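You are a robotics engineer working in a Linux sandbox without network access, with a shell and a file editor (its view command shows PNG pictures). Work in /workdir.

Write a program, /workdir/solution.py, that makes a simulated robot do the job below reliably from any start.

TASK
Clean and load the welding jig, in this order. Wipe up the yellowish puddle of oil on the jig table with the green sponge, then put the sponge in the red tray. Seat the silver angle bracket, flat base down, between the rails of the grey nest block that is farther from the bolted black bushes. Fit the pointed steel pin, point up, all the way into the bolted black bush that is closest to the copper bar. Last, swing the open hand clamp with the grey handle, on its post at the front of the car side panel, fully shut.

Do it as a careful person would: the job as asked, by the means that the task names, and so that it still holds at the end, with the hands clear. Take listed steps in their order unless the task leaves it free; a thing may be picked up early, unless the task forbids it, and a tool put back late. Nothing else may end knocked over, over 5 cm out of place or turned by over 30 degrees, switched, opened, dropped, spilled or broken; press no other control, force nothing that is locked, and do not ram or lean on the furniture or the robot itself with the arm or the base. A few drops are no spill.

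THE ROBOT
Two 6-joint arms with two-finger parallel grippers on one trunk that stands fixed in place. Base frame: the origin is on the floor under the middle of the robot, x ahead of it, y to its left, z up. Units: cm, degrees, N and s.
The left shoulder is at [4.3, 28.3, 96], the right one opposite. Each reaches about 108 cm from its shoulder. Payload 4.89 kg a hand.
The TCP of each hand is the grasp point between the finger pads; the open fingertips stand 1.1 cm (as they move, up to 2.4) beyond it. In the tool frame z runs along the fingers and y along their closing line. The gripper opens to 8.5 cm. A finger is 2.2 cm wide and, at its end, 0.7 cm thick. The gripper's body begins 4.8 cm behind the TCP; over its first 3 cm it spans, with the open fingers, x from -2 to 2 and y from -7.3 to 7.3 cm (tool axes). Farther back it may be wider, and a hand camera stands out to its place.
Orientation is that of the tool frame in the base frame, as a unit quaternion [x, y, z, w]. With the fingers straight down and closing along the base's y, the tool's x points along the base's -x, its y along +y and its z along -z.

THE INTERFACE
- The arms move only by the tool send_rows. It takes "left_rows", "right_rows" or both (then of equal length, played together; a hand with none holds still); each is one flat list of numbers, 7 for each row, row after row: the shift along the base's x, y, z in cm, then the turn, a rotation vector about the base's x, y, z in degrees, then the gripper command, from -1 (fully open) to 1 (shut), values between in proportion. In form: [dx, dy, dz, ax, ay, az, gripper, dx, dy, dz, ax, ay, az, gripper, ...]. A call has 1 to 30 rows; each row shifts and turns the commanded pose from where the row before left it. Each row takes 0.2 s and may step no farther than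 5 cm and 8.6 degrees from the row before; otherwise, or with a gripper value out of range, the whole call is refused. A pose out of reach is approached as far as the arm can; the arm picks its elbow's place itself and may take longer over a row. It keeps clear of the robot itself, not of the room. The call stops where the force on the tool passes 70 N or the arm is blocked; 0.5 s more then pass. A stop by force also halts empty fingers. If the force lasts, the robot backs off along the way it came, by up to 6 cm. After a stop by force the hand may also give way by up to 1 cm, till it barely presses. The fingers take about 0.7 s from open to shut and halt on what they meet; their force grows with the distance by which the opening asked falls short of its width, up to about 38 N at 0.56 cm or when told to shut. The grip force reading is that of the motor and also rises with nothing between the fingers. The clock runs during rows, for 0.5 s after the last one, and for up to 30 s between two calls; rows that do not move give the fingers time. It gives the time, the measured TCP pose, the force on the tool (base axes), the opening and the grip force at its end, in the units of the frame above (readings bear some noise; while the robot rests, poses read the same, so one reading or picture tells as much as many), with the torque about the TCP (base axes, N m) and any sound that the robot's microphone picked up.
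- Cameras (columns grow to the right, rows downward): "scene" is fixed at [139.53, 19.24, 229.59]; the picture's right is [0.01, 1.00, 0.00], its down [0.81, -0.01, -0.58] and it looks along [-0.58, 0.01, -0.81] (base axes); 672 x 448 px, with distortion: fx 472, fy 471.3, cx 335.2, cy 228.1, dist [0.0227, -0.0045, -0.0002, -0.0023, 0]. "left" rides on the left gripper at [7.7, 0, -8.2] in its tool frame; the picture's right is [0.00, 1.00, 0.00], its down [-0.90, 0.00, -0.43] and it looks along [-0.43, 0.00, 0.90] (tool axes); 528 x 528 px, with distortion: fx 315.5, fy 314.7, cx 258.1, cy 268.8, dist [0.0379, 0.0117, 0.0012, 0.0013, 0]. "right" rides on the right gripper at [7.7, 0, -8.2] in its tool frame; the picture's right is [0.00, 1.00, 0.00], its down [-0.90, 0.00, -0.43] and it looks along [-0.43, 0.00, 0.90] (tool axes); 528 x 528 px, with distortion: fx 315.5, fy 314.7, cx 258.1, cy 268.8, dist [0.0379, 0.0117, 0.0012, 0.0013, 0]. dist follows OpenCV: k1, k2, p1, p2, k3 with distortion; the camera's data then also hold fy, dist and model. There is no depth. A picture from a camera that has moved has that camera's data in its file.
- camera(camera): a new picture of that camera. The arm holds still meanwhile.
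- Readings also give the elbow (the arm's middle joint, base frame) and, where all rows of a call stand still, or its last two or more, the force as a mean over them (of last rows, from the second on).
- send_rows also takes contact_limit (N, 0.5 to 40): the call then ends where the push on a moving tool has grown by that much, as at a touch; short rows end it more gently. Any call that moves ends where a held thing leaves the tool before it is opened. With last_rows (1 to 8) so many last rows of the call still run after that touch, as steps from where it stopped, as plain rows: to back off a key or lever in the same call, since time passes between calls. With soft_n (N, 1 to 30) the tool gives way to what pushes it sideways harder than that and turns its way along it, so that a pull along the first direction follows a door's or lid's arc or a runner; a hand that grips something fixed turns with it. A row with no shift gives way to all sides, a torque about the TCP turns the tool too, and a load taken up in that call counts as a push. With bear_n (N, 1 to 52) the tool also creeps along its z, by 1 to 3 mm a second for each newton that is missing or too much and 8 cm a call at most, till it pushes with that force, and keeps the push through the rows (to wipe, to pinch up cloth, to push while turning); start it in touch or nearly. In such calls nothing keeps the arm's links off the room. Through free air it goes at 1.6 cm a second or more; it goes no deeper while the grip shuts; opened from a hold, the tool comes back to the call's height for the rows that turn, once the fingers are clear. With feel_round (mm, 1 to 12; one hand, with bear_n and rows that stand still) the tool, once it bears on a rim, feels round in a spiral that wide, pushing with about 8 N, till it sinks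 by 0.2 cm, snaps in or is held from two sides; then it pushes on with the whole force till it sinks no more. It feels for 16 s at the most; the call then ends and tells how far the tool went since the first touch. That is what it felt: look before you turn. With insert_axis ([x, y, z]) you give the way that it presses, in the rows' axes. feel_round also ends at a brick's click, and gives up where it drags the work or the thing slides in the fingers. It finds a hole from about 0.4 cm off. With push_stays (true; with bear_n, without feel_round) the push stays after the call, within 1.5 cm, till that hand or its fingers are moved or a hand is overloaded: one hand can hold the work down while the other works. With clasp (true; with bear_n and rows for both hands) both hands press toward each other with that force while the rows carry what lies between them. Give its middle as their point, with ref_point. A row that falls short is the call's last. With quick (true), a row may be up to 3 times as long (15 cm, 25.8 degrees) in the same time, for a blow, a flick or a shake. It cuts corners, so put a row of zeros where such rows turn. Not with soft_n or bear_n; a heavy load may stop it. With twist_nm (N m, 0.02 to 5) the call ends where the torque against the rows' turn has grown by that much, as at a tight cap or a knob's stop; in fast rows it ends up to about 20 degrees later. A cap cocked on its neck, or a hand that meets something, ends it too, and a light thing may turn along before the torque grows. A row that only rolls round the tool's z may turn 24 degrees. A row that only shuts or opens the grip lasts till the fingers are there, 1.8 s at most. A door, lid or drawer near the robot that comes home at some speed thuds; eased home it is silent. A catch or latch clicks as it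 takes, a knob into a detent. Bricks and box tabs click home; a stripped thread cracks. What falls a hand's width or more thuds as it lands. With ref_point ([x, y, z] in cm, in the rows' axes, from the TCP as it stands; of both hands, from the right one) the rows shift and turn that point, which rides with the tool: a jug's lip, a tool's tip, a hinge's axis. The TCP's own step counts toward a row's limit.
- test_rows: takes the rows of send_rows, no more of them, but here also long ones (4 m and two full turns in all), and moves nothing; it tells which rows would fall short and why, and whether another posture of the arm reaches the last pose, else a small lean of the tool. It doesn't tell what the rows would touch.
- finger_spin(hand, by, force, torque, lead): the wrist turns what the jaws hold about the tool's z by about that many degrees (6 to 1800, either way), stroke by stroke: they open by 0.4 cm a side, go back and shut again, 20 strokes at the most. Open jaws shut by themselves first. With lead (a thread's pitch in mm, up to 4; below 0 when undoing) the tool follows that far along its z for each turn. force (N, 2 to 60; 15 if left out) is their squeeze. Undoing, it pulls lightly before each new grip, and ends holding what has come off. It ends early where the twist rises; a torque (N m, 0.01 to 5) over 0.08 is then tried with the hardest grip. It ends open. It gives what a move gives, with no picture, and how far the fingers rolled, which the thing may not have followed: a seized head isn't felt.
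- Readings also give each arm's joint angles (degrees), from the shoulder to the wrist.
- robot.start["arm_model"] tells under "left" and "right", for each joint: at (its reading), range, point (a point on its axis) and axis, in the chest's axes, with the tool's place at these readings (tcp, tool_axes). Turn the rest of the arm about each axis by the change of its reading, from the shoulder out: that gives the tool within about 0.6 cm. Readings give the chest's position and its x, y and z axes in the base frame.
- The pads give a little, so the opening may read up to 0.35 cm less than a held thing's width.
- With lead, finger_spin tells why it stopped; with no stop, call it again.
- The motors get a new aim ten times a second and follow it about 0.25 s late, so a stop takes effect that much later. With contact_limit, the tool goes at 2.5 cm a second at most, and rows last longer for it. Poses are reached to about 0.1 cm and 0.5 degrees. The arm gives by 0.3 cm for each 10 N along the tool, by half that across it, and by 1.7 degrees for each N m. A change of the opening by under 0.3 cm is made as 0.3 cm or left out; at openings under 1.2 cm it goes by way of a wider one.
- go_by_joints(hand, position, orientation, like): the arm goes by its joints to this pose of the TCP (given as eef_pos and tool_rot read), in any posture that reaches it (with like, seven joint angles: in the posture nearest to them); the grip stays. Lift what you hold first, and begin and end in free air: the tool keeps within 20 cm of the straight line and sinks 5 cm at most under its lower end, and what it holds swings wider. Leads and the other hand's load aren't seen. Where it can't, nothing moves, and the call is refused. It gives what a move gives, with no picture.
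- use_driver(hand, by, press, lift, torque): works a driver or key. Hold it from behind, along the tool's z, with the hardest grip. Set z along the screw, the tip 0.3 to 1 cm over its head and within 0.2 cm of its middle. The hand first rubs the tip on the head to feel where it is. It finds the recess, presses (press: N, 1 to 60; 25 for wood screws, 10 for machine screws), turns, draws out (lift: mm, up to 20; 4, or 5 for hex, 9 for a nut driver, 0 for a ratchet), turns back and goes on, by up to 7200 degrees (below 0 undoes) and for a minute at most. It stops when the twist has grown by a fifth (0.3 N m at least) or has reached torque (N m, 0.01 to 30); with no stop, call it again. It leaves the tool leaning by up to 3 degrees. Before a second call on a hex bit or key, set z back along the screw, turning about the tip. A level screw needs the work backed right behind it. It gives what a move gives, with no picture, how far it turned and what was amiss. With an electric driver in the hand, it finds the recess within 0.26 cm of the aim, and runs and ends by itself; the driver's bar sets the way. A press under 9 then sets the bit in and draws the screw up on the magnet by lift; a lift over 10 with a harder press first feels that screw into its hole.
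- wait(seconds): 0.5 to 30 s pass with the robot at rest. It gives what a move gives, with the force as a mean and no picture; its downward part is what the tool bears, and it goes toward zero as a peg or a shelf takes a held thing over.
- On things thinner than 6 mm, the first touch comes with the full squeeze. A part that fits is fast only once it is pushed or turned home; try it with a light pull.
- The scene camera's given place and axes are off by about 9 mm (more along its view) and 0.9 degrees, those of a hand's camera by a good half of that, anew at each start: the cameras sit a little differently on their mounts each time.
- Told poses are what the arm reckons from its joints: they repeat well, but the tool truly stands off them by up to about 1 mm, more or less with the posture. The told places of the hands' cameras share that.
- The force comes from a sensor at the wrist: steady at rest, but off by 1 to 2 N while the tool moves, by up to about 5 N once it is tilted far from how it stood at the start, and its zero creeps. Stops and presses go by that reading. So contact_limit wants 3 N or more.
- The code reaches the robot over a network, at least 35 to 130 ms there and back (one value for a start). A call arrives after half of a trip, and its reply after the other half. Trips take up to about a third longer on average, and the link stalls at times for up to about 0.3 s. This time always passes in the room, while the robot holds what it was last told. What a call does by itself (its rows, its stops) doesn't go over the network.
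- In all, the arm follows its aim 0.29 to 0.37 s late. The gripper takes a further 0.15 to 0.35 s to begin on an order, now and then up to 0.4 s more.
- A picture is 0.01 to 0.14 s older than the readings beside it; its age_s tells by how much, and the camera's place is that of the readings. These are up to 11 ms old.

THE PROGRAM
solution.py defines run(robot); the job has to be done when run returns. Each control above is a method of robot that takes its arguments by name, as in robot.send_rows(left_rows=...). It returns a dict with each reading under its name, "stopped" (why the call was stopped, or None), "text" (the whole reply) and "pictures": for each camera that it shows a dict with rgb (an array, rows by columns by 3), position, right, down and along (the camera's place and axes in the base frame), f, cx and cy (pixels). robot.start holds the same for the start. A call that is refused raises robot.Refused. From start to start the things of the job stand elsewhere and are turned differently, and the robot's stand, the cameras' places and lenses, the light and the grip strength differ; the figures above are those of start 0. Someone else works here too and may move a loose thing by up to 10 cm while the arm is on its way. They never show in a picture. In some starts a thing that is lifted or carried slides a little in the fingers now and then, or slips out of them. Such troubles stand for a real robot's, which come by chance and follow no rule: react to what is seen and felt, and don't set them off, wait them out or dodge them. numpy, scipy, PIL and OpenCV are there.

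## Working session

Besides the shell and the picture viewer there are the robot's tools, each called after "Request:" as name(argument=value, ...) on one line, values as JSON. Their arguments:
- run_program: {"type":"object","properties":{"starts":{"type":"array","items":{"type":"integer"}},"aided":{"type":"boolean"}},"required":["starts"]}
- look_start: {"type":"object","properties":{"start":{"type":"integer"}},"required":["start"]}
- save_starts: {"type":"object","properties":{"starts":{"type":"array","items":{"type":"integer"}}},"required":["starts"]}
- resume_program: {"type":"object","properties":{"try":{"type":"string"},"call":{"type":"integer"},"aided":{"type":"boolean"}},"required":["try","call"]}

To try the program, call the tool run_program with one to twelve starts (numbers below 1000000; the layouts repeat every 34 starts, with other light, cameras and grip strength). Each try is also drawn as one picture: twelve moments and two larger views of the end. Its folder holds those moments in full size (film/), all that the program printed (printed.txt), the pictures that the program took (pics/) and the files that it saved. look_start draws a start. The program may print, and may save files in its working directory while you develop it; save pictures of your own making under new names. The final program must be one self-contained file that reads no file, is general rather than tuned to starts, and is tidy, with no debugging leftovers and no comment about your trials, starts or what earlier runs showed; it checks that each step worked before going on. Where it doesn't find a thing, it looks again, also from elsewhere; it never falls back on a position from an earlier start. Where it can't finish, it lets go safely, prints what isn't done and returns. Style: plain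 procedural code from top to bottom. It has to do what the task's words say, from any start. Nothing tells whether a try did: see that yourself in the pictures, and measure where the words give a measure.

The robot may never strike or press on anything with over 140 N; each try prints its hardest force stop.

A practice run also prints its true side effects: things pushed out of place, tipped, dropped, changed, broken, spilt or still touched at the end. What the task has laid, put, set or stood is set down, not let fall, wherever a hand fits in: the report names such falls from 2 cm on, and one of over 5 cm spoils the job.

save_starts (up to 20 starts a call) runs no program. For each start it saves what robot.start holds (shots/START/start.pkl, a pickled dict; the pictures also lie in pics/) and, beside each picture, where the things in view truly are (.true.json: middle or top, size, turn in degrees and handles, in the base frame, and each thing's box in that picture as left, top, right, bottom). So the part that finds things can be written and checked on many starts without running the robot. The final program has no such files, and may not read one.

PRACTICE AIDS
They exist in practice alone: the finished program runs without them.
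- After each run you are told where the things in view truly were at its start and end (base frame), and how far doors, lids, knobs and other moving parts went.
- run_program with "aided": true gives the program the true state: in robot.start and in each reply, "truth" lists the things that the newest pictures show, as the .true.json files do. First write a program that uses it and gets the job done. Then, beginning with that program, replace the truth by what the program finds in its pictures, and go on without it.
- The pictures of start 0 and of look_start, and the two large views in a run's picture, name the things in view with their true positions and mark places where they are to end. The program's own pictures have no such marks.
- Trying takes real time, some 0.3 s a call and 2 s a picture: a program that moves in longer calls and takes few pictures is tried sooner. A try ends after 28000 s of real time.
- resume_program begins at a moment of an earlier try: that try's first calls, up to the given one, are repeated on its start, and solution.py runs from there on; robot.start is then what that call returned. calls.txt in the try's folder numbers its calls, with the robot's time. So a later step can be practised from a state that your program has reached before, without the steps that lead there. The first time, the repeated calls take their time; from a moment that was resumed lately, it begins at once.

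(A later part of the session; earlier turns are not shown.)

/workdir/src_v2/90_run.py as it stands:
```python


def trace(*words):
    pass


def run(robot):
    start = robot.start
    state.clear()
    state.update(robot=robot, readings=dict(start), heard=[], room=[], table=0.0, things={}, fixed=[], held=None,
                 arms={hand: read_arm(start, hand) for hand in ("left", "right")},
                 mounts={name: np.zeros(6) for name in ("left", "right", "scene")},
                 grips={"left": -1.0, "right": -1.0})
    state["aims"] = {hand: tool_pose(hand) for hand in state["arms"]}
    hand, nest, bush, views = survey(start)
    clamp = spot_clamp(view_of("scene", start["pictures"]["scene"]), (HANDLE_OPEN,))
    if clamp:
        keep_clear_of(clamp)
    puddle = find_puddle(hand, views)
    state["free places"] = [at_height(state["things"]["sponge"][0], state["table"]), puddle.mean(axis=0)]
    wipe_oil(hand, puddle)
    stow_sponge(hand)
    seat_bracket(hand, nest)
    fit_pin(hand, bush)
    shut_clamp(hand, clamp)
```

```bash
cd /workdir && cat src/50_find.py src/60_handle.py
```

```text
# ---------------------------------------------------------------- finding the loose things

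COLOURS = {"sponge": "green", "tray": "red"}
GOOD_FIT = {"sponge": 0.3, "tray": 0.2, "bracket": 0.38, "pin": 0.42}
PLAIN_FIT = {"sponge": 0.65, "bracket": 0.5, "pin": 0.53}


def neighbours(*but):
    """The placed models of all that is known to be on the table, but for the named things."""
    return state["fixed"] + [(MODELS[name], pose) for name, pose in state["things"].items() if name not in but]


def middle_of(model, pose):
    return pose[0] + pose[1] @ (model["corners"].min(axis=0) + model["corners"].max(axis=0)) / 2


def resting(model, axes, place, level):
    """The pose in which a model, turned like this, lies on a level with its middle over place."""
    origin = place - middle_of(model, (np.zeros(3), axes))
    return at_height(origin, level - (model["corners"] @ axes[2]).min()), axes


def ways_to_lie(name, fallen):
    """The turns in which a thing can rest on the table, as it should stand or fallen over."""
    if name == "pin":
        return [turn(yaw * Z) @ turn(97 * Y) for yaw in range(0, 360, 10)] if fallen else [np.eye(3)]
    if name == "sponge":
        return [] if fallen else [turn(yaw * Z) for yaw in range(0, 180, 10)]
    return [turn(yaw * Z) @ turn(tip * X) for tip in ((-90, 146) if fallen else (0,)) for yaw in range(0, 360, 10)]


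def free_standing(model, pose):
    """Whether a pose keeps the model out of the fixed parts."""
    inside = (model["corners"] + middle_of(model, (np.zeros(3), np.eye(3)))) / 2
    return gap_to(state["fixed"], inside @ pose[1].T + pose[0]).min() > 0


def recognise_by_colour(name, views):
    top, least, most = {"sponge": (2.5, 25, 110), "tray": (3.0, 70, 330)}[name]
    model, results = MODELS[name], []
    for view in views:
        for blob in blobs(view, COLOURS[name], 300)[:2]:
            centre, yaw, length, width = lay_patch(view, blob, state["table"] + top)
            if least < length * width < most:
                guesses = [(at_height(centre, state["table"]), turn((yaw + twist) * Z))
                           for twist in ((0,) if blob["whole"] else range(-90, 90, 10))]
                reach = 1.5 if blob["whole"] else 7
                results += search(model, guesses, [view], grid(0.5, reach, reach, 0), 0.5, ON_TABLE, keep=3)[:1]
    return max(results, key=lambda result: result[1], default=(None, 0))


def recognise_by_shape(name, views, fallen, around):
    model, results = MODELS[name], []
    tiles = grid(10, 10, 10, 0) + around if around is not None else \
        grid(10, 60, 20, 0) @ turn((state["back"] - 90) * Z).T + state["strip"][1] + 3 * direction(state["back"])
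    guesses = [[] for _ in views]
    for tile in tiles:
        probes = grid(4, 4, 4, 0) + at_height(tile, state["table"] + 2)
        merits = [in_sight(view, probes).sum() - np.linalg.norm(tile - view["told"][0]) / 30 for view in views]
        if max(merits) > 0:
            guesses[np.argmax(merits)] += [resting(model, axes, tile, state["table"]) for axes in ways_to_lie(name, fallen)]
    for view, poses in zip(views, guesses):
        for pose, _ in search(model, poses, [view], grid(0.4, 6, 6, 0), 0.4, ON_TABLE, 8, lambda pose: free_standing(model, pose))[:3]:
            if looks_right(name, pose, view):
                results.append(fit(model, pose, views, ON_TABLE, (3, 2)))
    return max(results, key=lambda result: result[1], default=(None, 0))


def looks_right(name, pose, view):
    """The sponge is green, the tray red, the pin dark steel all over and the bracket bright."""
    inside = np.linspace(Z * 3.3, Z * 6, 8) if name == "pin" else grid(1, 3, 2, 0) + 0.25 * Z
    pixels = project(view, placed(inside, pose))[None]
    if name in COLOURS:
        return sample(colour_mask(view, COLOURS[name]), pixels).mean() > 0.5
    red, blue, bright = np.median(sample(tints(view), pixels)[0], axis=0)
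    return abs(red) < 0.3 and abs(blue) < 0.2 and (-1.3 < bright < -0.15 if name == "pin" else bright > -0.9)


def recognise(name, views, around=None, fallen=False):
    """The pose and score of a thing that lies on the table (near a place, or anywhere), or None."""
    pose, score = recognise_by_colour(name, views) if name in COLOURS else recognise_by_shape(name, views, fallen, around)
    trace("recognise", name, fallen, None if pose is None else pose[0], round(score, 2))
    return (pose, score) if score > GOOD_FIT[name] else None


def recognise_askew(name, views, around):
    """The pose and score of a thing that has come to rest on or against something else, or None."""
    model = MODELS[name]
    tilts = [np.eye(3)] + [turn(angle * direction(toward)) for angle in (14, 30) for toward in range(0, 360, 45)]
    guesses = [resting(model, tilt @ axes, around, state["table"] + 2) for fallen in (False, True)
               for axes in ways_to_lie(name, fallen)[::2] for tilt in tilts]

    def allowed(pose):
        return free_standing(model, pose) and placed(model["corners"], pose)[:, 2].min() > state["table"] - 0.6 \
            and looks_right(name, pose, views[0])

    found = search(model, guesses, views, grid(0.5, 6, 6, 2), 0.5, ANY_WAY, 25, allowed)
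    found = [fit(model, pose, views, ANY_WAY, others=state["fixed"]) for pose, _ in found[:6]]
    pose, score = max(found, key=lambda result: result[1], default=(None, 0))
    trace("askew", name, pose and (middle_of(model, pose), pose[1][:, 2]), score)
    return (pose, score - 0.07) if score > GOOD_FIT[name] else None


def look_closely(hand, name, guess, yaw):
    """The pose of a thing that is expected near guess, or None; where it is not plain, from two sides."""
    model, middle = MODELS[name], middle_of(MODELS[name], guess)
    distance, lean, ahead = {"tray": (36, 10, -24), "pin": (24, 20, -12)}.get(name, (27, 0, -14))
    views = [look_at(hand, middle, distance, yaw, lean, ahead)]
    if name == "tray":
        return (recognise(name, views) or [None])[0]
    pose, score = fit(model, guess, views, ON_TABLE)
    trace("locate", name, pose[0], round(score, 2))
    if score > PLAIN_FIT[name] and looks_right(name, pose, views[0]):
        return pose
    views.append(look_at(hand, middle, 30, yaw - 60, 20))
    found = filter(None, [recognise(name, views, middle, fallen) for fallen in (False, True)])
    found = [fit(model, pose, views, ON_TABLE, (3, 2), state["fixed"]) for pose, _ in found]
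    if max([score for _, score in found], default=0) < PLAIN_FIT[name]:
        found.append(recognise_askew(name, views, middle) or (None, 0))
    return max(found, key=lambda result: result[1])[0]


def locate(hand, name):
    """Where a loose thing is now: look where it was last seen, then all over the table."""
    back = state["back"]
    for attempt in range(3):
        guess = state["things"].get(name) if attempt == 0 else None
        if guess is None:
            views = [look_at(hand, place + 3 * direction(back), 44, back + 20 * (attempt == 2), 0, -20)
                     for place in state["strip"]]
            guess = (recognise(name, views) or recognise(name, views, fallen=True) or [None])[0]
        pose = guess and look_closely(hand, name, guess, back + 35 * attempt)
        if pose:
            state["things"][name] = pose
            return pose
    raise Trouble(f"the {name} was not found")


def confirm(hand, name, freedom):
    """Look from where the hand is whether a thing lies as last seen; returns its exact pose."""
    before = state["things"][name]
    pose, score = fit(MODELS[name], before, [look(hand)], freedom, (9, 6, 4, 3, 2, 2), state["fixed"])
    trace("still", name, pose[0] - before[0], round(score, 2))
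    if score < GOOD_FIT[name] or np.linalg.norm(pose[0] - before[0]) > 0.8:
        raise Mishap(f"the {name} has been moved")
    state["things"][name] = pose
    return pose


# ---------------------------------------------------------------- picking up and carrying

def hand_points(width):
    """Points on the outside of the fingers, the gripper's body and the camera, in the tool's frame."""
    tip, outer = fingertip_reach(width), width / 2 + 0.75
    return np.vstack([box((-1.1, 0, 1.1), (-outer, -width / 2, width / 2, outer), (tip, tip - 1.2, tip - 2.4)),
                      box((-1.5, 1.5), (-outer - 0.8, outer + 0.8), (tip - 2.4, tip - 3.6)),
                      box((-2, 2), (-outer - 2.2, outer + 2.2), (tip - 4.8,)),
                      box((-3, 0, 3), (-7.3, -3.5, 0, 3.5, 7.3), (-6.5,)),
                      box((-2, 2), (-2.5, 2.5), (-2, 1.5)) + CAMERA_ON_TOOL])


def thickness(name, grip):
    """How much of a thing is between the pads; a grip is the tool's pose in the thing's own frame."""
    if name == "bracket":
        return 8.0 if abs(grip[1][0, 1]) > 0.7 else 0.25
    return {"sponge": 6.6, "pin": 1.8}[name]


def roomy_opening(name, grip):
    return min(thickness(name, grip) + 1.9, FULL_OPENING)


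def releasing_opening(name, grip):
    return 7.0 if name == "sponge" else roomy_opening(name, grip)


def way_out(tool):
    """The direction nearest to straight up in which the open fingers slide off a thing."""
    closing = tool[1][:, 1]
    return unit(Z - closing[2] * closing)


def room_for_hand(name, tool, width):
    """Whether the open hand can come down round a thing to this pose, and go up from it."""
    points = np.vstack([placed(hand_points(width), tool) + lift * way_out(tool) for lift in (0, 1.5, 3)])
    return min(gap_to(neighbours(name), points).min(), points[:, 2].min() - state["table"]) > 0.12


def carrying_path(name, grasp, start, goal, other_way):
    """Tool poses that bring a held thing from just over start to just over goal, clear of all below."""
    tools = [compose(pose, invert(grasp)) for pose in (start, goal)]
    tools = tools[:1] + between(*tools, 2.0, other_way)
    load = np.vstack([placed(MODELS[name]["points"][::7], grasp), hand_points(thickness(name, invert(grasp)))])
    points = np.vstack([placed(load, tool) for tool in tools])
    floor = np.full(len(points), state["table"] + TRAY_HEIGHT * (name == "sponge"))
    for model, pose in neighbours(name):
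        heights = placed(model["corners"], pose)[:, 2]
        near = gap_to([(model, pose)], np.c_[points[:, :2], np.full(len(points), heights.min() + 0.2)]) < 2.5
        floor[near] = np.maximum(floor[near], heights.max())
    lifts = (floor + 1.2 - points[:, 2]).reshape(len(tools), -1).max(axis=1)
    heights = np.array([tool[0][2] for tool in tools]) + np.maximum(lifts, 0)
    steps_apart = np.abs(np.subtract.outer(*[np.arange(len(tools))] * 2))
    heights = (heights - 0.8 * np.maximum(steps_apart - 1, 0)).max(axis=1)
    return [(at_height(tool[0], height), tool[1]) for tool, height in zip(tools, heights)]


def ways_to_take(name, pose, grips):
    """For each grip that leaves room for the hand: the tool's poses over the thing and on it."""
    tools = [compose(pose, grip) for grip in grips if room_for_hand(name, compose(pose, grip), roomy_opening(name, grip))]
    return [[shifted(tool, 5 * way_out(tool)), tool] for tool in tools]


def ways_to_bring(hand, name, pose, grips, goals):
    """The tool's poses for each way of taking a thing and bringing it to one of the goals."""
    takes = [take for take in ways_to_take(name, pose, grips) if plan(hand, take, 8.0)[1] > 0]
    goals = sorted(goals, key=lambda goal: np.linalg.norm(turn_vector(goal[1] @ pose[1].T)))
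    for other_way, take, goal in itertools.product((False, True), takes, goals):
        grip = compose(invert(pose), take[1])
        if room_for_hand(name, compose(goal, grip), releasing_opening(name, grip)):
            yield take + carrying_path(name, invert(grip), pose, goal, other_way) + [compose(goal, grip)]


def lower_to_touch(hand, goal, force, step=0.3):
    """Go down to goal unless something is touched first; returns whether it was."""
    return move(hand, goal, step, contact_limit=force) is not None


def check_hold(hand):
    """The fingers have to stand at the width of the thing and press on it."""
    least, most, force = {"sponge": (1.5, 6.5, 2.5), "bracket": (0.08, 8.3, 8), "pin": (0.6, 2.8, 8)}[state["held"]]
    if not (least < opening(hand) < most and state["readings"][hand + "_grasp_force"] > force):
        raise Mishap(f"the {state['held']} is not in the fingers")


def pick_up(hand, name, stops):
    """Bring the open fingers round a thing, watching that it stays where it was seen, and shut them."""
    hover, grip = stops[0], compose(invert(state["things"][name]), stops[1])
    freedom = SLIDING if name == "pin" and state["things"][name][1][2, 2] > 0.99 else ON_TABLE
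    travel(hand, (at_height(hover[0], max(hover[0][2], state["table"] + CRUISING_HEIGHT - 2)), hover[1]))
    set_opening(hand, roomy_opening(name, grip))
    goal = compose(confirm(hand, name, freedom), grip)
    travel(hand, shifted(goal, 3.5 * way_out(goal)))
    if lower_to_touch(hand, goal, 5, 0.5) and tool_pose(hand)[0][2] > goal[0][2] + 0.3:
        raise Mishap(f"the fingers met something on their way to the {name}")
    goal = compose(confirm(hand, name, freedom), grip)
    if np.linalg.norm(flat(goal[0] - tool_pose(hand)[0])) > 0.15:
        move(hand, goal)
    for width in {"sponge": (4.2,), "bracket": (0,), "pin": (2.3, 0)}[name]:
        set_opening(hand, width)
    if name != "sponge":
        pose, score = search(CLOSE_MODELS[name], [state["things"][name]], [look(hand)], grid(0.1, 0.5, 0.5, 0), 0.1, freedom)[0]
        trace("gripped", pose[0] - state["things"][name][0], score)
        state["things"][name] = pose
    state.update(held=name, grasp=compose(invert(tool_pose(hand)), state["things"][name]))
    check_hold(hand)


def carry(hand, goal, short=0.0):
    """Lift the held thing and bring it over goal, or to this distance short of it."""
    start = compose(state["aims"][hand], state["grasp"])
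    paths = [carrying_path(state["held"], state["grasp"], start, goal, other_way) for other_way in (False, True)]
    path = max(paths, key=lambda path: min(plan(hand, path)[1], 5))
    travel(hand, path[0], step=2.0)
    travel(hand, *[pose for pose in path[1:] if np.linalg.norm(flat(pose[0] - path[-1][0])) >= short])
    check_hold(hand)


def gap_below(hand):
    """The height of the held thing's lowest corner above the table."""
    return placed(MODELS[state["held"]]["corners"], held_pose(hand))[:, 2].min() - state["table"]


def let_go(hand):
    """Open the fingers a little, and take the hand straight up and clear."""
    name = state["held"]
    if name:
        gap = gap_below(hand)
        state["things"][name], state["held"] = shifted(held_pose(hand), -gap * (gap < 1) * Z), None
        set_opening(hand, releasing_opening(name, invert(state["grasp"])))
    move(hand, shifted(state["aims"][hand], 3 * way_out(state["aims"][hand])))
    rise(hand, state["table"] + CRUISING_HEIGHT)


def set_down(hand):
    """Lower the held thing till it rests on something, and let go."""
    lower_to_touch(hand, shifted(state["aims"][hand], -(gap_below(hand) + 0.3) * Z), 3.5)
    let_go(hand)


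def start_anew(hand):
    """After a mishap: take the hand clear, and expect a lost thing on the table below it."""
    lost = state["held"]
    let_go(hand)
    if lost:
        model, before = MODELS[lost], state["things"][lost]
        level = swing(before[1][:, 2], Z) @ before[1]
        state["things"][lost] = resting(model, level, middle_of(model, before), state["table"])


def watch_grasp(hand, view):
    """See whether the held part has slid between the pads, and note how it is held now."""
    check_hold(hand)
    tool, model, before = tool_pose(hand), CLOSE_MODELS[state["held"]], held_pose(hand)
    between_pads = [np.r_[tool[1][:, 0], 0, 0, 0], np.r_[tool[1][:, 2], 0, 0, 0], np.r_[0, 0, 0, tool[1][:, 1]]]
    unmoved = fit(model, before, [view], np.zeros((1, 6)), (2,))[1]
    guesses = [compose(compose(tool, (Z, turn(angle * Y))), shifted(state["grasp"], -Z)) for angle in range(-36, 37, 4)]
    found = search(model, guesses, [view], grid(0.15, 1.8, 0, 1.8) @ tool[1].T, 0.15, between_pads, 4)
    found += [fit(model, before, [view], between_pads, reaches) for reaches in ((2, 2, 2), (6, 4, 3, 2, 2))]
    pose, score = max(found, key=lambda result: result[1])
    trace("in hand", state["held"], unmoved, score, (pose[0] - before[0]) @ tool[1], turn_vector(pose[1] @ before[1].T) @ tool[1])
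    if score > max(unmoved + 0.15, 0.3):
        state["grasp"] = compose(invert(tool), pose)


def line_up(hand, wanted):
    """Bring the held thing to a pose, and correct the small error with which the arm settles there."""
    move(hand, compose(wanted, invert(state["grasp"])), 1.0)
    for count in range(12):
        (place, axes), aim = held_pose(hand), state["aims"][hand]
        miss, twist = flat(wanted[0] - place), turn_vector(wanted[1] @ axes.T)[2]
        if max(np.linalg.norm(miss), abs(twist) / 10) < 0.03 + 0.004 * count:
            break
        move(hand, (aim[0] + 0.7 * miss, turn(0.7 * twist * Z) @ aim[1]))
    trace("lined up", count, miss, twist)


def spiral(step):
    """Sideways nudges that try the middle twice and then ever wider rings round it."""
    rings = [ring * step * direction(angle + 45 * ring) for ring in (1, 2) for angle in range(0, 360, 90 // ring)]
    return [np.zeros(3)] * 2 + rings
```

```bash
cd /workdir && cat src/65_grips.py src/70_wipe.py
```

```text
# ---------------------------------------------------------------- choosing a grip

def handy_first(hand, pose, yaws):
    """The yaws of the tool against a thing, sorted by how little they twist the wrist."""
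    return sorted(yaws, key=lambda yaw: abs(wrap(heading(pose[1][:, 0]) + yaw - outward(hand, pose[0]) + 10)))


def sponge_grips(hand, pose):
    """Grips on the sponge's long sides: at its middle, then higher up or nearer to an end."""
    return [(np.array([along, 0, height]), tool_turn(yaw)) for height in (3.3, 3.9) for along in (0, 2.2, -2.2)
            for yaw in handy_first(hand, pose, (0, 180))]


def bracket_grips(hand, pose):
    """Grips across the bracket's two gusseted ends, then pinches of its upright wall."""
    grips = []
    for leans, yaws in (((15, 0, 30, -15, -30), (90, -90)), ((0, -15, 15, -28, 28), (0, 180)), ((45, -45, -60), (90, -90))):
        for lean, yaw in itertools.product(leans, handy_first(hand, pose, yaws)):
            axes = tool_turn(yaw, lean)
            half_tip = 1.1 * np.abs(axes[:, 0])
            if yaw % 180:
                tip, width = np.array([0, 2.35 - half_tip[1], 1.55 + half_tip[2]]), 8.0
            else:
                tip, width = np.array([0, 2.375, 1.75 + half_tip[2]]), 0.25
            grips.append((tip - axes[:, 2] * fingertip_reach(width), axes))
    return grips


def pin_grips(hand, pose):
    """Grips on the pin's upper shank that slant toward its foot."""
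    axis, tools = pose[1][:, 2], []
    if axis[2] > 0.8:
        for lean, twist in itertools.product((40, 48), (35, -35, 60, -60, 90, -90, 125, -125)):
            toward = outward(hand, pose[0]) + twist
            axes = swing(Z, axis) @ tool_turn(toward + 180, lean, toward)
            tools.append((pose[0] + 5.7 * axis - axes[:, 2], axes))
    else:
        for lean, twist in ((30, 0), (20, 0), (45, 180), (30, 180), (10, 0), (0, 0), (0, 180), (-25, 0), (-25, 180)):
            axes = tool_turn(heading(-axis) + twist, lean, heading(-axis))
            shank = pose[0] + 5.1 * axis
            tip = shank + Z * (1.1 * abs(axes[2, 0]) - 0.85)
            tools.append((tip - axes[:, 2] * fingertip_reach(1.8), axes))
    return [compose(invert(pose), tool) for tool in tools]


def choose_way(hand, name, pose, goals):
    grips = {"sponge": sponge_grips, "bracket": bracket_grips, "pin": pin_grips}[name](hand, pose)
    return easiest(hand, ways_to_bring(hand, name, pose, grips, goals))


def take_part(hand, name, goals):
    """Pick a part up in a grip that suits one of the goals, and return that goal.

    Where no such grip is to be had, the part is first laid on a free patch of the table.
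    """
    for _ in range(2):
        pose = locate(hand, name)
        stops = direct = choose_way(hand, name, pose, goals)
        if direct is None:
            lying = max([axes for fallen in (False, True) for axes in ways_to_lie(name, fallen)], key=lambda axes: axes[2] @ pose[1][2])
            spares = [resting(MODELS[name], turn(yaw * Z) @ lying, place, state["table"])
                      for yaw in range(0, 360, 45) for place in state["free places"]]
            spares = (spare for spare in spares if choose_way(hand, name, spare, goals))
            stops = choose_way(hand, name, pose, list(itertools.islice(spares, 6)))
        if stops is None:
            break
        goal = compose(stops[-1], compose(invert(stops[1]), pose))
        trace("way", name, direct is not None, "lean", angle_between(stops[1][1][:, 2], -Z), angle_between(stops[-1][1][:, 2], -Z), "yaw", heading(-stops[1][1][:, 0]), heading(-stops[-1][1][:, 0]), thickness(name, compose(invert(pose), stops[1])), plan(hand, stops)[1])
        pick_up(hand, name, stops)
        if direct:
            return goal
        carry(hand, goal)
        set_down(hand)
    raise Trouble(f"there is no room to take the {name}")


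# ---------------------------------------------------------------- step 1: the oil and the sponge

def above_surroundings(values, seen):
    """A map less its median over the 15 cm round each place."""
    filled = np.where(seen, values - np.median(values[seen]), 0)
    coarse = np.clip(filled[::5, ::5] * 250 + 128, 0, 255).astype(np.uint8)
    surroundings = (cv2.medianBlur(coarse, 15).astype(np.float32) - 128) / 250
    return cv2.GaussianBlur(filled - cv2.resize(surroundings, filled.shape[::-1]), (0, 0), 1.0)


def oil_in(view, centre, reach):
    """Patches within reach of centre that are yellower and darker than the table, as places 0.2 cm apart."""
    steps = np.arange(-reach, reach, 0.2)
    places = np.dstack([*np.meshgrid(centre[0] + steps, centre[1] + steps), np.full((len(steps),) * 2, state["table"])])
    pixels = project(view, places)
    red, blue, bright = np.moveaxis(tints(view), 2, 0)
    coloured = (np.abs(red) > 0.2) | (blue < -0.5) | (bright < -0.6)
    usable = view["clear"] * (cv2.dilate(coloured.astype(np.uint8), np.ones((7, 7))) == 0)
    seen = sample(usable.astype(np.float32), pixels) > 0.99
    if seen.mean() < 0.02:
        return []
    yellower = above_surroundings(sample(red / 2 - blue, pixels), seen)
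    darker = above_surroundings(sample(-blue - bright, pixels), seen)
    oily = np.minimum(yellower, darker / 1.3)
    count, labels, stats, _ = cv2.connectedComponentsWithStats((seen & (oily > 0.06)).astype(np.uint8))
    return [places[labels == k] for k in range(1, count)
            if stats[k, cv2.CC_STAT_AREA] >= 5 and np.percentile(oily[labels == k], 75) > 0.085]


def find_puddle(hand, views):
    """The largest oily patch in the front strip of the table."""
    for attempt in range(3):
        patches = [patch for view in views for patch in oil_in(view, state["strip"][1], 55)
                   if 100 < len(patch) < 3500 and np.ptp(patch, axis=0).max() < 18
                   and abs((patch.mean(axis=0) - state["strip"][1]) @ direction(state["back"])) < 16]
        trace("patches", [(patch.mean(axis=0)[:2].round(1).tolist(), round(len(patch) * 0.04)) for patch in patches])
        if patches:
            return max(patches, key=len)
        views = [look_at(hand, place, 40, state["back"] + 30 * attempt, 15 * attempt, -15) for place in state["strip"]]
    raise Trouble("the puddle of oil was not found")


def take_sponge(hand):
    pose = locate(hand, "sponge")
    stops = easiest(hand, ways_to_take("sponge", pose, sponge_grips(hand, pose)))
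    if stops is None:
        raise Trouble("there is no room to take the sponge")
    pick_up(hand, "sponge", stops)


def plan_stroke(hand, oil):
    """The straight stroke that passes over the most oil and keeps clear of everything else."""
    others, grasp, options = neighbours("sponge"), state["grasp"], []
    rim = np.vstack([grid(1.6, 4.9, 3.3, 0) + 0.5 * Z, box((-1.1, 1.1), (-4.3, 4.3), (1.5,))])
    now = heading(compose(state["aims"][hand], grasp)[1][:, 0])
    for twist, sideways, run_up in itertools.product(range(-90, 90, 15), (True, False), (4.5, 2.5, 1.0)):
        axes = turn((now + twist) * Z)
        way, across = (axes[:, 1], axes[:, 0]) if sideways else (axes[:, 0], axes[:, 1])
        half = 3.6 if sideways else 2.2
        low, high = (oil @ across).min(), (oil @ across).max()
        lanes = np.array([(low + high) / 2]) + (np.array([0, -1.5, 1.5]) if high - low < 2 * half else
                                                np.array([-1, 1]) * ((high - low) / 2 - half + 0.5))
        for lane in lanes:
            covered = np.abs(oil @ across - lane) <= half
            if not covered.any():
                continue
            ends = [at_height(lane * across + end * way, state["table"])
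                    for end in ((oil[covered] @ way).min() - run_up, (oil[covered] @ way).max() + run_up)]
            swept = (np.linspace(*ends, 8)[:, None] + rim @ axes.T).reshape(-1, 3)
            if gap_to(others, swept).min() > 1.2:
                cost = -covered.mean() - 0.03 * run_up + abs(twist) / 900 + 0.02 * abs(lane - (low + high) / 2)
                options.append((cost, [compose((end, axes), invert(grasp)) for end in ends]))
    stroke = easiest(hand, [ends for _, ends in sorted(options, key=lambda option: option[0])[:25]])
    if stroke is None:
        raise Trouble("there is no room to wipe")
    return stroke


def wipe_once(hand, start, end):
    """Press the sponge down at one end of the stroke, rub it to the other end and back, and leave it there."""
    carry(hand, compose(start, state["grasp"]))
    travel(hand, shifted(start, 1.5 * Z))
    lower_to_touch(hand, shifted(start, -1.0 * Z), 4, 0.4)
    for goal in (end, start):
        here = state["aims"][hand]
        send(hand, between(here, (at_height(goal[0], here[0][2]), goal[1]), 1.0), bear_n=7)
    let_go(hand)


def wipe_oil(hand, puddle):
    """Wipe until no oil is seen."""
    centre, oil = puddle.mean(axis=0), puddle
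    for _ in range(ATTEMPTS):
        try:
            take_sponge(hand)
            wipe_once(hand, *plan_stroke(hand, oil))
        except Mishap:
            start_anew(hand)
            continue
        view = look_at(hand, centre, 30, state["back"], 0, -22)
        patches = [patch for patch in oil_in(view, centre, 14)
                   if np.linalg.norm(patch[:, None] - puddle[::5], axis=2).min() < 6]
        trace("oil", [round(len(patch) * 0.04, 1) for patch in patches], in_sight(view, puddle).mean())
        if not patches:
            return
        oil = np.vstack(patches)
    raise Trouble("some oil is left")


def sponge_in_tray(hand):
    """Whether all of the green lies within the tray's rim."""
    view = look_at(hand, state["things"]["tray"][0], 32, state["back"], 0, -14)
    found, green = recognise("tray", [view]), blobs(view, "green", 300)
    if not found or not green:
        return False
    tray = state["things"]["tray"] = found[0]
    border = placed(on_level(view, green[0]["border"], state["table"] + TRAY_HEIGHT), invert(tray))
    trace("sponge in tray", np.abs(border).max(axis=0))
    return np.all(np.abs(border[:, :2]) < (9.9, 4.9))


def lay_in_tray(hand):
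    """Bring the sponge over the tray and set it down there; if the tray has been moved, on the table."""
    tray = locate(hand, "tray")
    goal = take_part(hand, "sponge", [compose(tray, (TRAY_FLOOR * Z, turn(yaw * Z))) for yaw in (0, 180)])
    carry(hand, goal)
    pose, score = fit(TRAY, tray, [look(hand)], ON_TABLE, (9, 6, 4, 3))
    trace("tray before", pose[0] - tray[0], score)
    if score > GOOD_FIT["tray"] and np.linalg.norm(pose[0] - tray[0]) < 0.8:
        # The fingers stay high: deep in the tray they would wedge between its walls as they open.
        lower_to_touch(hand, compose(shifted(goal, 0.6 * Z), invert(state["grasp"])), 3.5)
        let_go(hand)
    else:
        carry(hand, (state["free places"][0], goal[1]))
        set_down(hand)


def stow_sponge(hand):
    for _ in range(ATTEMPTS):
        try:
            lay_in_tray(hand)
        except Mishap:
            start_anew(hand)
        if sponge_in_tray(hand):
            return
    raise Trouble("the sponge is not in the tray")
```

```bash
cd /workdir && cat src/75_parts.py src/80_clamp.py src/90_run.py
```

```text
# ---------------------------------------------------------------- step 2: the bracket

def seats_in(nest):
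    return [compose(nest, (np.zeros(3), turn(yaw * Z))) for yaw in (0, 180)]


def nearest_seat(nest, bracket):
    return max(seats_in(nest), key=lambda seat: seat[1][:, 0] @ bracket[1][:, 0])


def lower_bracket(hand, nest):
    """Line the held bracket up with the pocket and lower it, with small nudges while it lands on a rail."""
    for nudge, twist in zip(spiral(0.08), itertools.cycle((0, 0, 0.7, -0.7))):
        view = look(hand)
        watch_grasp(hand, view)
        seen, score = fit(NEST, nest, [view], ON_TABLE, (4, 3, 2, 2), [(BRACKET, held_pose(hand))])
        trace("nest", round(score, 2), (seen[0] - nest[0]) @ nest[1], turn_vector(seen[1] @ nest[1].T))
        seat = nearest_seat(seen if score > 0.3 else nest, held_pose(hand))
        line_up(hand, compose(seat, (nudge + (RAIL_HEIGHT + 0.4) * Z, turn(twist * Z))))
        above = state["aims"][hand]
        lower_to_touch(hand, shifted(above, -(RAIL_HEIGHT + 0.8) * Z), 3.5, 0.15)
        trace("bracket down", nudge, held_pose(hand)[0][2] - nest[0][2])
        if held_pose(hand)[0][2] - nest[0][2] < 0.4:
            return
        move(hand, shifted(above, 0.5 * Z), 1.0)
    set_down(hand)


def bracket_seated(hand, nest):
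    """Whether the bracket lies level on the floor of the pocket; on a rail it would tilt by 14 degrees."""
    views = [look_at(hand, nest[0], 22, state["back"] + twist, lean) for twist, lean in ((-50, 0), (10, 10))]
    guess = state["things"]["bracket"]
    starts = [guess, nearest_seat(nest, guess)]
    pose, score = max([fit(BRACKET, start, views, ANY_WAY, others=[(NEST, nest)]) for start in starts],
                      key=lambda result: result[1])
    offset = (pose[0] - nest[0]) @ nest[1]
    trace("seated", round(score, 2), offset, angle_between(pose[1][:, 2], Z))
    if score > GOOD_FIT["bracket"]:
        state["things"]["bracket"] = pose
    return score > GOOD_FIT["bracket"] and np.abs(offset).max() < 0.3 and angle_between(pose[1][:, 2], Z) < 5


def seat_bracket(hand, nest):
    for _ in range(ATTEMPTS):
        try:
            carry(hand, take_part(hand, "bracket", seats_in(nest)))
            lower_bracket(hand, nest)
            let_go(hand)
            if bracket_seated(hand, nest):
                return
        except Mishap:
            start_anew(hand)
    raise Trouble("the bracket is not seated")


# ---------------------------------------------------------------- step 3: the pin

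def upright_over(place, pin):
    return place, swing(pin[1][:, 2], Z) @ pin[1]


def lower_pin(hand, bush):
    """Line the held pin up with the bore and push it home, with small nudges while it lands on the rim."""
    for nudge in spiral(0.08):
        watch_grasp(hand, look(hand))
        line_up(hand, upright_over(bush[0] + nudge + (BUSH_HEIGHT + 0.5) * Z, held_pose(hand)))
        above = state["aims"][hand]
        lower_to_touch(hand, shifted(above, -1.3 * Z), 3.5, 0.15)
        trace("pin down", nudge, held_pose(hand)[0][2] - bush[0][2])
        if held_pose(hand)[0][2] - bush[0][2] < BUSH_HEIGHT - 0.5:
            lower_to_touch(hand, shifted(above, -(BUSH_HEIGHT + 0.9) * Z), 10, 0.25)
            trace("pin home", held_pose(hand)[0][2] - bush[0][2])
            return
        move(hand, shifted(above, 0.5 * Z), 1.0)
    carry(hand, upright_over(state["free places"][0], held_pose(hand)))
    set_down(hand)


def pin_fitted(hand, bush):
    """Whether the pin stands in the bush with its collar down on the rim."""
    views = [look_at(hand, bush[0] + 4 * Z, 20, state["back"] + twist, lean) for twist, lean in ((-70, 30), (0, 30))]
    guess = state["things"]["pin"]
    starts = [guess, upright_over(bush[0], guess)]
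    pose, score = max([fit(PIN, start, views, ANY_WAY, others=[(BUSH, bush)]) for start in starts],
                      key=lambda result: result[1])
    trace("fitted", round(score, 2), pose[0] - bush[0], angle_between(pose[1][:, 2], Z))
    if score > GOOD_FIT["pin"]:
        state["things"]["pin"] = pose
    return score > GOOD_FIT["pin"] and abs(pose[0][2] - bush[0][2]) < 0.25 and np.linalg.norm(pose[0] - bush[0]) < 0.5


def fit_pin(hand, bush):
    for _ in range(ATTEMPTS):
        try:
            goal = take_part(hand, "pin", [(bush[0], turn(yaw * Z)) for yaw in range(0, 360, 30)])
            carry(hand, goal, short=4.5)
            view = look(hand)
            watch_grasp(hand, view)
            seen, score = fit(BUSH, bush, [view], SLIDING, (8, 5, 3, 2, 2), [(PIN, held_pose(hand))])
            trace("bush", round(score, 2), seen[0] - bush[0])
            carry(hand, upright_over(bush[0], goal))
            lower_pin(hand, seen if score > 0.4 else bush)
            let_go(hand)
            if pin_fitted(hand, bush):
                return
        except Mishap:
            start_anew(hand)
    raise Trouble("the pin is not in the bush")


# ---------------------------------------------------------------- step 4: the clamp

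def clamp_pose(pivot, facing, elevation):
    """A clamp whose handle stands this high above the level, and shuts toward the heading facing."""
    hinge = np.cross(Z, direction(facing))
    return pivot, turn(hinge * elevation) @ np.array([-direction(facing), Z, hinge]).T


def handle_elevation(clamp):
    return np.degrees(np.arctan2(clamp[1][2, 0], clamp[1][2, 1]))


def clamp_freedom(clamp):
    return np.vstack([LEVEL, np.r_[0, 0, 0, clamp[1][:, 2]]])


def grey_handle(clamp, view):
    points = np.linspace(10.5 * X, 17.5 * X, 8) @ clamp[1].T + clamp[0]
    red, blue, _ = np.median(sample(tints(view), project(view, points)[None])[0], axis=0)
    return in_sight(view, points).all() and abs(red) < 0.3 and abs(blue) < 0.3


def spot_clamp(view, elevations):
    """The best match to an open grey clamp along the front of the car panel, or None."""
    jig = turn((state["back"] - 90) * Z)
    tiles = grid(8, 80, 8, 8) @ jig.T + state["front"]
    guesses = [clamp_pose(tile, state["back"], elevation) for tile in tiles[in_sight(view, tiles)]
               for elevation in elevations]
    found = search(CLAMP, guesses, [view], grid(0.75, 4.5, 4.5, 4.5), 0.75, SHIFTING, 12, lambda pose: grey_handle(pose, view))
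    trace("spot clamp", found[0][0][0] if found else None, found[0][1] if found else 0)
    return found[0][0] if found and found[0][1] > 0.38 else None


def keep_clear_of(clamp):
    """Make the clamp's post known to the planning of paths."""
    state["room"][1:] = [(CLAMP_POST, (clamp[0], turn((state["back"] - 90) * Z)))]


def look_at_clamp(hand, pivot, aside):
    """A picture from above, with the line of sight turned aside from the plane in which the handle swings."""
    aside *= np.sign(wrap(outward(hand, pivot) - state["back"] + 30))
    options = [[looking_pose(pivot + 6 * Z, tool_turn(state["back"] + aside + twist, lean), distance)]
               for twist, distance, lean in itertools.product((0, -12, 12), (42, 50), (45, 55, 65, 75))]
    stops = easiest(hand, options, 8)
    if stops is None:
        raise Trouble("no reachable place to look at the clamp from")
    travel(hand, *stops)
    return look(hand)


def measure_clamp(hand, guess):
    """The clamp's exact pose from two close pictures, or None if no grey clamp is there."""
    views = [look_at_clamp(hand, guess[0], aside) for aside in (30, 60)]
    guesses = [clamp_pose(guess[0], state["back"], elevation) for elevation in np.arange(HANDLE_OPEN - 15, 120, 5)]
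    clamp, score = search(CLAMP, guesses, views, grid(0.5, 5, 5, 5), 0.5, clamp_freedom(guess), 3)[0]
    trace("clamp", clamp[0], handle_elevation(clamp), heading(clamp[1][:, 2]), score)
    return clamp if score > 0.42 and grey_handle(clamp, views[1]) else None


def find_clamp(hand, guess):
    """Go by the first sighting; failing that, look along the front of the panel."""
    along = np.cross(direction(state["back"]), Z)
    for shift in (None, -35, 0, 35):
        if shift is not None:
            guess = spot_clamp(look_at_clamp(hand, state["front"] + shift * along, 20), (20, HANDLE_OPEN, 48))
        clamp = guess and measure_clamp(hand, guess)
        if clamp:
            keep_clear_of(clamp)
            return clamp
    raise Trouble("the clamp with the grey handle was not found")


def on_handle(clamp, elevation, slant):
    """Tool pose that holds the handle at this elevation; the wrist turns less far than the handle does."""
    facing = heading(np.cross(clamp[1][:, 2], Z))
    lean = 90 - HANDLE_OPEN + slant - 0.6 * (elevation - HANDLE_OPEN)
    return clamp[0] + 15 * clamp_pose(clamp[0], facing, elevation)[1][:, 0], tool_turn(facing, lean)


def drawn_back(pose, distance):
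    return shifted(pose, -distance * pose[1][:, 2])


def choose_swing(clamp):
    """The hand, and the slant of its fingers to the handle, that can make the whole swing."""
    hands = sorted(state["arms"], key=lambda hand: np.linalg.norm(state["arms"][hand]["points"][0] - clamp[0]))
    for hand, slant in itertools.product(hands, (-12, 0, 15, 30, 45)):
        arc = [on_handle(clamp, elevation, slant) for elevation in np.linspace(handle_elevation(clamp), HANDLE_SHUT + 4, 6)]
        stops = [drawn_back(arc[0], 9)] + arc + [drawn_back(arc[-1], 7)]
        if gap_to([(CLAMP, clamp)], np.linspace(state["aims"][hand][0], stops[0][0], 30)).min() > 4 \
                and plan(hand, stops, 8.0)[1] > 8 and easiest(hand, [stops], 8):
            return hand, slant
    raise Trouble("no hand can reach the clamp's handle")


def swing_handle(clamp):
    """Take the handle, swing it over till it meets its stop, let go and go back."""
    hand, slant = choose_swing(clamp)
    home, start = state["aims"][hand], handle_elevation(clamp)
    grasp = on_handle(clamp, start, slant)
    trace("swing", hand, slant)
    travel(hand, drawn_back(grasp, 9))
    set_opening(hand, 7.0)
    if not move(hand, grasp, 0.5, contact_limit=8):
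        set_opening(hand, 0)
        if 2.4 < opening(hand) < 3.6:
            for last, step, force in ((HANDLE_SHUT - 5, 2.0, 25), (HANDLE_SHUT + 4, 0.7, 15)):
                arc = [on_handle(clamp, elevation, slant) for elevation in np.arange(start + step, last, step)]
                if send(hand, arc, contact_limit=force):
                    break
                start = max(start, last - step)
        trace("swung", tool_force(hand), state["heard"])
        set_opening(hand, 7.0)
    move(hand, drawn_back(state["aims"][hand], 7), 2.0)
    travel(hand, home)


def shut_clamp(hand, guess):
    set_opening(hand, FULL_OPENING)
    clamp = find_clamp(hand, guess)
    for _ in range(3):
        swing_handle(clamp)
        guesses = [clamp_pose(clamp[0], state["back"], elevation) for elevation in np.arange(HANDLE_OPEN, 120, 3)]
        clamp, score = search(CLAMP, guesses, [look(hand)], grid(1, 0, 0, 0), 0.5, clamp_freedom(clamp)[4:], 4)[0]
        trace("clamp after", handle_elevation(clamp), score)
        if score > 0.35 and handle_elevation(clamp) > HANDLE_SHUT - 2.5:
            return
        clamp = find_clamp(hand, clamp)
    raise Trouble("the clamp is not shut")


# ---------------------------------------------------------------- the whole job

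def trace(*words):
    pass


def begin(robot):
    start = robot.start
    state.clear()
    state.update(robot=robot, readings=dict(start), heard=[], room=[], table=0.0, things={}, fixed=[], held=None,
                 arms={hand: read_arm(start, hand) for hand in ("left", "right")},
                 mounts={name: np.zeros(6) for name in ("left", "right", "scene")},
                 grips={"left": -1.0, "right": -1.0})
    state["aims"] = {hand: tool_pose(hand) for hand in state["arms"]}


def make_safe():
    """Set down whatever a hand holds, and take the hands clear."""
    for hand in state["arms"]:
        try:
            if state["held"] and state["grips"][hand] > -0.5:
                set_down(hand)
            set_opening(hand, FULL_OPENING)
            rise(hand, state["table"] + CRUISING_HEIGHT)
        except Mishap:
            start_anew(hand)


def twice(step, *arguments):
    """Do a step; if it fails, put things down and try once more."""
    try:
        return step(*arguments)
    except (Trouble, state["robot"].Refused) as trouble:
        print(f"Trying again: {trouble}.")
        make_safe()
        return step(*arguments)


def run(robot):
    begin(robot)
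    to_do = ["wipe up the oil", "put the sponge in the tray", "seat the bracket", "fit the pin", "shut the clamp"]
    first_views = {name: view_of(name, picture) for name, picture in robot.start["pictures"].items()}
    try:
        hand, nest, bush, views = twice(survey, list(first_views.values()))
        clamp = spot_clamp(first_views["scene"], (HANDLE_OPEN,))
        if clamp:
            keep_clear_of(clamp)
        puddle = find_puddle(hand, views)
        state["free places"] = [at_height(state["things"]["sponge"][0], state["table"]), puddle.mean(axis=0)]
        for step, *arguments in ((wipe_oil, puddle), (stow_sponge,), (seat_bracket, nest), (fit_pin, bush), (shut_clamp, clamp)):
            twice(step, hand, *arguments)
            to_do.pop(0)
        print("The job is done.")
    except (Trouble, robot.Refused) as trouble:
        make_safe()
        print(f"Stopped: {trouble}. Not done: {', '.join(to_do)}.")
```

```bash
cd /workdir && cat dev/rec.py dev/fault.py lg.sh sm.sh ed.py; ls runs | tail -20
```

```text
import pickle as _pk, time as _tm, traceback as _tb
np.set_printoptions(precision=2,suppress=True,linewidth=170)
_run=run; _out=[]
def trace(*w): _out.append('[%d] '%(len(state['robot'].log)-1)+' '.join(str(np.round(x,2)) if isinstance(x,(float,np.floating)) else str(x) for x in w))
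class _Rec:
    def __init__(s,robot): s._r=robot; s.start=robot.start; s.Refused=robot.Refused; s.log=[('start',{},s._strip(robot.start))]; s.tr={}
    def _strip(s,r): return {**r,'pictures':{k:{a:b for a,b in p.items() if a!='rgb'} for k,p in r.get('pictures',{}).items()}} if isinstance(r,dict) else r
    def __getattr__(s,n):
        def f(**k):
            r=getattr(s._r,n)(**k); s.log.append((n,k,s._strip(r)))
            if n!='test_rows' and r.get('stopped') and 'as much as was asked' not in r['stopped']: trace('STOP:',r['stopped'])
            for l in r.get('text','').splitlines():
                if n!='test_rows' and not l.startswith(('left_','right_','chest','clock','right joints','left joints','taken','stopped')): trace('TEXT:',l)
                if n=='test_rows' and 'short' in l: trace('test:',l[:130])
            for t in r.get('truth',[]):
                if 'centre' in t and 'clamp' not in t['name']:
                    c=np.array(t['centre']); o=s.tr.get(t['name'])
                    if o is not None and np.linalg.norm(c-o)>.5 and not (state.get('held') and state['held'] in t['name']): trace('TRUTH moved',t['name'],o,c,t.get('yaw'),t.get('tilt'))
                    s.tr[t['name']]=c
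                    if n=='camera' and state.get('held') and state['held'] in t['name']:
                        h=k['camera']; P=held_pose(h); T=tool_pose(h)
                        trace('   truth held',(c-middle_of(MODELS[state['held']],P))@T[1],'yaw',t.get('yaw'),'tilt',t.get('tilt'),'est yaw',round(heading(P[1][:,0]),1),'tilt',round(angle_between(P[1][:,2],Z),1))
            return r
        return f
def run(robot):
    r=_Rec(robot); t=_tm.process_time(); end='ok'
    try: _run(r)
    except Exception as e: _out.append(_tb.format_exc()); end='EXC '+repr(e)
    _pk.dump(r.log,open('log.pkl','wb')); open('out.txt','w').write('\n'.join(_out)+'\n')
    _pk.dump({k:v for k,v in state.items() if k not in('robot','readings','fixed','room')}|{'fixedposes':[p for m,p in state['fixed']]},open('state.pkl','wb'))
    print(end,'cpu',round(_tm.process_time()-t))

# dev only: the harness itself displaces or drops things, or falsifies the grasp, to exercise the recovery code
_F={}; _send=send; _locate=locate; _inner=_run
KINDS=dict(sponge=('drop','move','slide'),bracket=('drop','move','slide'),pin=('drop','drop','move','slide'))
def send(hand,path,**options):
    f=_F.get(state.get('held'))
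    if f and not _F['busy'] and f[0] in('drop','slide') and not options and len(path)>1:
        far=sum(np.linalg.norm(b[0]-a[0]) for a,b in zip([state['aims'][hand]]+path,path))
        if far>f[1]:
            k=max(1,int(len(path)*f[1]/far)); name=state['held']; _F.pop(name); _again(name); _send(hand,path[:k]); rng=_F['rng']
            if f[0]=='drop':
                trace('FAULT drop',name,held_pose(hand)[0]); g=state['grips'][hand]
                set_opening(hand,min(opening(hand)+1.5,8.5) if name!='sponge' else 8.5); _send(hand,[state['aims'][hand]]*3)
                raise Mishap('the held thing slipped out')
            d=np.array([rng.uniform(-.6,.6),0,rng.uniform(-.8,.1)]); a=rng.uniform(-10,10); trace('FAULT slide',name,d,a)
            state['grasp']=compose((d+Z,turn(a*Y)),shifted(state['grasp'],-Z))
            return _send(hand,path[k:])
        _F[state['held']]=(f[0],f[1]-far)
    return _send(hand,path,**options)
def locate(hand,name):
    f=_F.get(name)
    if f and f[0]=='move' and not _F['busy']:
        _F.pop(name); _again(name); _F['busy']=True; rng=_F['rng']; pose=_locate(hand,name); M=MODELS[name]
        for _ in range(200):
            g=(pose[0]+rng.uniform(4,10)*direction(rng.uniform(0,360)),turn(rng.uniform(-20,20)*Z)@pose[1])
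            if gap_to(neighbours(name),placed(M['points'],g)).min()<.8 or (g[0]-state['strip'][1])@direction(state['back'])<-8: continue
            stops=choose_way(hand,name,pose,[g])
            if stops: break
        pick_up(hand,name,stops); carry(hand,g); set_down(hand); trace('FAULT move',name,pose[0],g[0])
        state['things'][name]=pose; _F['busy']=False
        look_at(hand,middle_of(M,pose),27,state['back'])
        return pose
    return _locate(hand,name)
FAR={'sponge':60,'bracket':30,'pin':30}
def _again(name):
    rng=_F['rng']; _F['n'+name]=_F.get('n'+name,0)+1
    if _F['n'+name]<2: _F[name]=('drop',rng.uniform(1,FAR[name]*.7))
def _run(robot):
    rng=np.random.default_rng(int(robot.start['pictures']['scene']['rgb'].astype(np.int64).sum())); _F.clear(); _F.update(rng=rng,busy=False)
    for name,kinds in KINDS.items():
        _F[name]=(kinds[rng.integers(len(kinds))],rng.uniform(1,FAR[name]))
    _out.append('FAULTS '+str({k:(v[0],round(v[1])) for k,v in _F.items() if k in KINDS}))
    _inner(robot)
#!/bin/bash
# lg.sh run start : compact log
grep -v -E "calibration|bush \[|spot clamp|patches|lined up|^\[2[0-9]\] recognise|clamp|swing|swung|heard: click|stops so far" runs/$1_start$2/out.txt | sed 's/  */ /g; s/; the commanded pose.*//; s/stopped in row/row/; s/array//g' | cut -c1-140
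#!/bin/bash
# sm.sh run : one-line summaries
for d in runs/$1_start*; do f=$d/out.txt; echo "${d#runs/} calls $(tail -1 $f | cut -d']' -f1 | tr -d '[') brk $(grep -c 'bracket down' $f) pin $(grep -c 'pin down' $f) strokes $(grep -c '] oil' $f) takes $(grep -c '] way' $f) moved $(grep -c 'TRUTH moved' $f) left $(grep -c 'STOP.*left the tool' $f) stops $(grep -c 'STOP' $f) | $(head -c 200 $d/printed.txt | tr '\n' ' ')"; done
def sub(p,a,b):
    p='src/'+p if '/' not in p else p
    import glob; p=glob.glob(p+'*')[0]; s=open(p).read(); assert s.count(a)==1,(p,a,s.count(a)); open(p,'w').write(s.replace(a,b))
def part(p,a,b=None):
    import glob; s=open(glob.glob('src/'+p+'*')[0]).read(); i=s.index(a); return s[i:s.index(b,i) if b else None]
011_start21
011_start30
011_start33
011_start4
011_start5
011_start58
011_start6
011_start63
011_start7
012_start5
014_start28
014_start5
015_start17
015_start5
016_start15
016_start17
016_start29
016_start30
016_start32
016_start8
```

```bash
cd /workdir && cut -c1-190 runs/016_start30/out.txt | tail -70
```

```text
FAULTS {'sponge': ('slide', 48), 'bracket': ('move', 18), 'pin': ('drop', 18)}
[21] calibration [-0.42 -0.37 -0.85  0.13 -0.22  0.57] [ 60.06 -35.98  74.02  60.03 -76.    73.98] 9 0.02
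[24] bush [  57.98 -100.04   70.95] 0.71
[24] bush [ 57.99 -92.05  70.95] 0.72
[24] recognise tray False [ 44.11 -12.63  70.95] 0.74
[24] recognise sponge False [ 34.08 -56.91  70.95] 0.84
[24] recognise bracket False [ 48.89 -56.9   70.95] 0.55
[24] recognise pin False [ 47.03 -71.04  70.95] 0.62
[24] spot clamp [ 69.36  -6.19 116.58] 0.55
[24] patches [([41.8, -36.3], 23), ([42.1, -36.8], 39)]
[27] locate sponge [ 34.03 -57.    70.95] 0.85
[31] still sponge [0.02 0.   0.  ] 0.91
[34] still sponge [ 0.05 -0.04  0.  ] 0.69
[49] oil [] 1.0
[52] recognise tray False [ 44.09 -11.91  70.95] 0.76
[55] locate sponge [ 43.39 -31.16  70.99] 0.71
[56] way sponge True lean 0.72 0.0 yaw -14.64 -90.03 6.6 22.25
[59] still sponge [0.   0.04 0.  ] 0.91
[62] still sponge [-0.03 -0.05  0.  ] 0.67
[66] FAULT slide sponge [ 0.45  0.   -0.25] 9.0
[68]    truth held [-0.51  0.11  0.99] yaw None tilt None est yaw 89.8 tilt 9.1
[68] tray before [-0.03 -0.04  0.  ] 0.6
[75] recognise tray False [ 44.16 -11.98  70.95] 0.67
[75] sponge in tray [5.13 3.42 3.  ]
[78] locate bracket [ 49.02 -56.94  70.95] 0.63
[82] still bracket [ 0.02 -0.02  0.  ] 0.67
[85] still bracket [ 0.05 -0.    0.  ] 0.54
[87] gripped [-0.    0.08  0.  ] 0.53
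[93] FAULT move bracket [ 49.02 -56.94  70.95] [ 53.55 -50.36  70.95]
[97] way bracket True lean 15.0 15.0 yaw -1.11 -0.14 8.0 24.45
[100] still bracket [ 0.2  -0.18  0.  ] 0.04
[104] locate bracket [ 49.26 -57.02  70.95] 0.04
[107] recognise bracket False [ 53.42 -50.21  70.95] 0.64
[107] recognise bracket True [ 53.12 -50.23  72.63] 0.6
[108] way bracket True lean 15.0 15.0 yaw 5.28 -0.14 8.0 28.51
[111] still bracket [ 0.03 -0.03  0.  ] 0.72
[114] still bracket [ 0.   -0.03  0.  ] 0.61
[117] gripped [0.01 0.14 0.  ] 0.55
[119] FAULT drop bracket [ 55.86 -44.84  76.34]
[127] locate bracket [ 56.36 -45.08  70.95] 0.36
[130] recognise bracket False [ 56.36 -46.38  70.95] 0.67
[130] recognise bracket True [ 56.02 -46.38  72.63] 0.59
[131] way bracket True lean 0.0 0.0 yaw -91.08 -90.14 0.25 44.55
[134] still bracket [ 0.01 -0.07  0.  ] 0.71
[137] still bracket [ 0.   -0.03  0.  ] 0.65
[139] gripped [-0.05  0.02  0.  ] 0.37
[142]    truth held [ 0.08  0.01 -0.06] yaw -90.0 tilt 0 est yaw -89.9 tilt 0.3
[142] in hand bracket 0.5 0.63 [ 0.05 -0.   -0.11] [-0.    1.04  0.  ]
[142] nest 0.48 [-0.04  0.03  0.  ] [0.   0.   0.06]
[151] lined up 8 [-0.06 -0.01  0.  ] -0.18
[152] bracket down [0. 0. 0.] -0.03
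[161] seated 0.69 [-0.03 -0.01  0.02] 0.89
[164] locate pin [ 47.07 -71.02  70.95] 0.69
[165] way pin True lean 40.0 40.0 yaw 179.76 179.58 1.8 21.06
[168] still pin [-0.07 -0.    0.  ] 0.89
[171] still pin [0.01 0.02 0.  ] 0.83
[174] gripped [0.   0.05 0.  ] 0.79
[176] FAULT drop pin [ 54.39 -85.01  76.35]
[183] locate pin [ 53.92 -84.64  70.95] 0.06
[186] recognise pin False None 0
[186] recognise pin True [ 56.58 -83.98  72.66] 0.58
[187] way pin True lean 10.0 87.0 yaw 157.73 -150.0 1.8 0.38
[190] still pin [-0.14  0.01  0.  ] 0.73
[193] still pin [-0.17  0.03  0.  ] 0.67
[197] gripped [0.09 0.18 0.  ] 0.59
[198] FAULT drop pin [ 56.32 -83.74  74.31]
[207] locate pin [ 60.01 -85.32  70.95] 0.15
[210] recognise pin False [ 56.31 -83.02  70.95] 0.17
[210] recognise pin True [ 56.49 -83.71  72.66] 0.63
[221] locate pin [ 56.49 -83.73  72.66] 0.65
```

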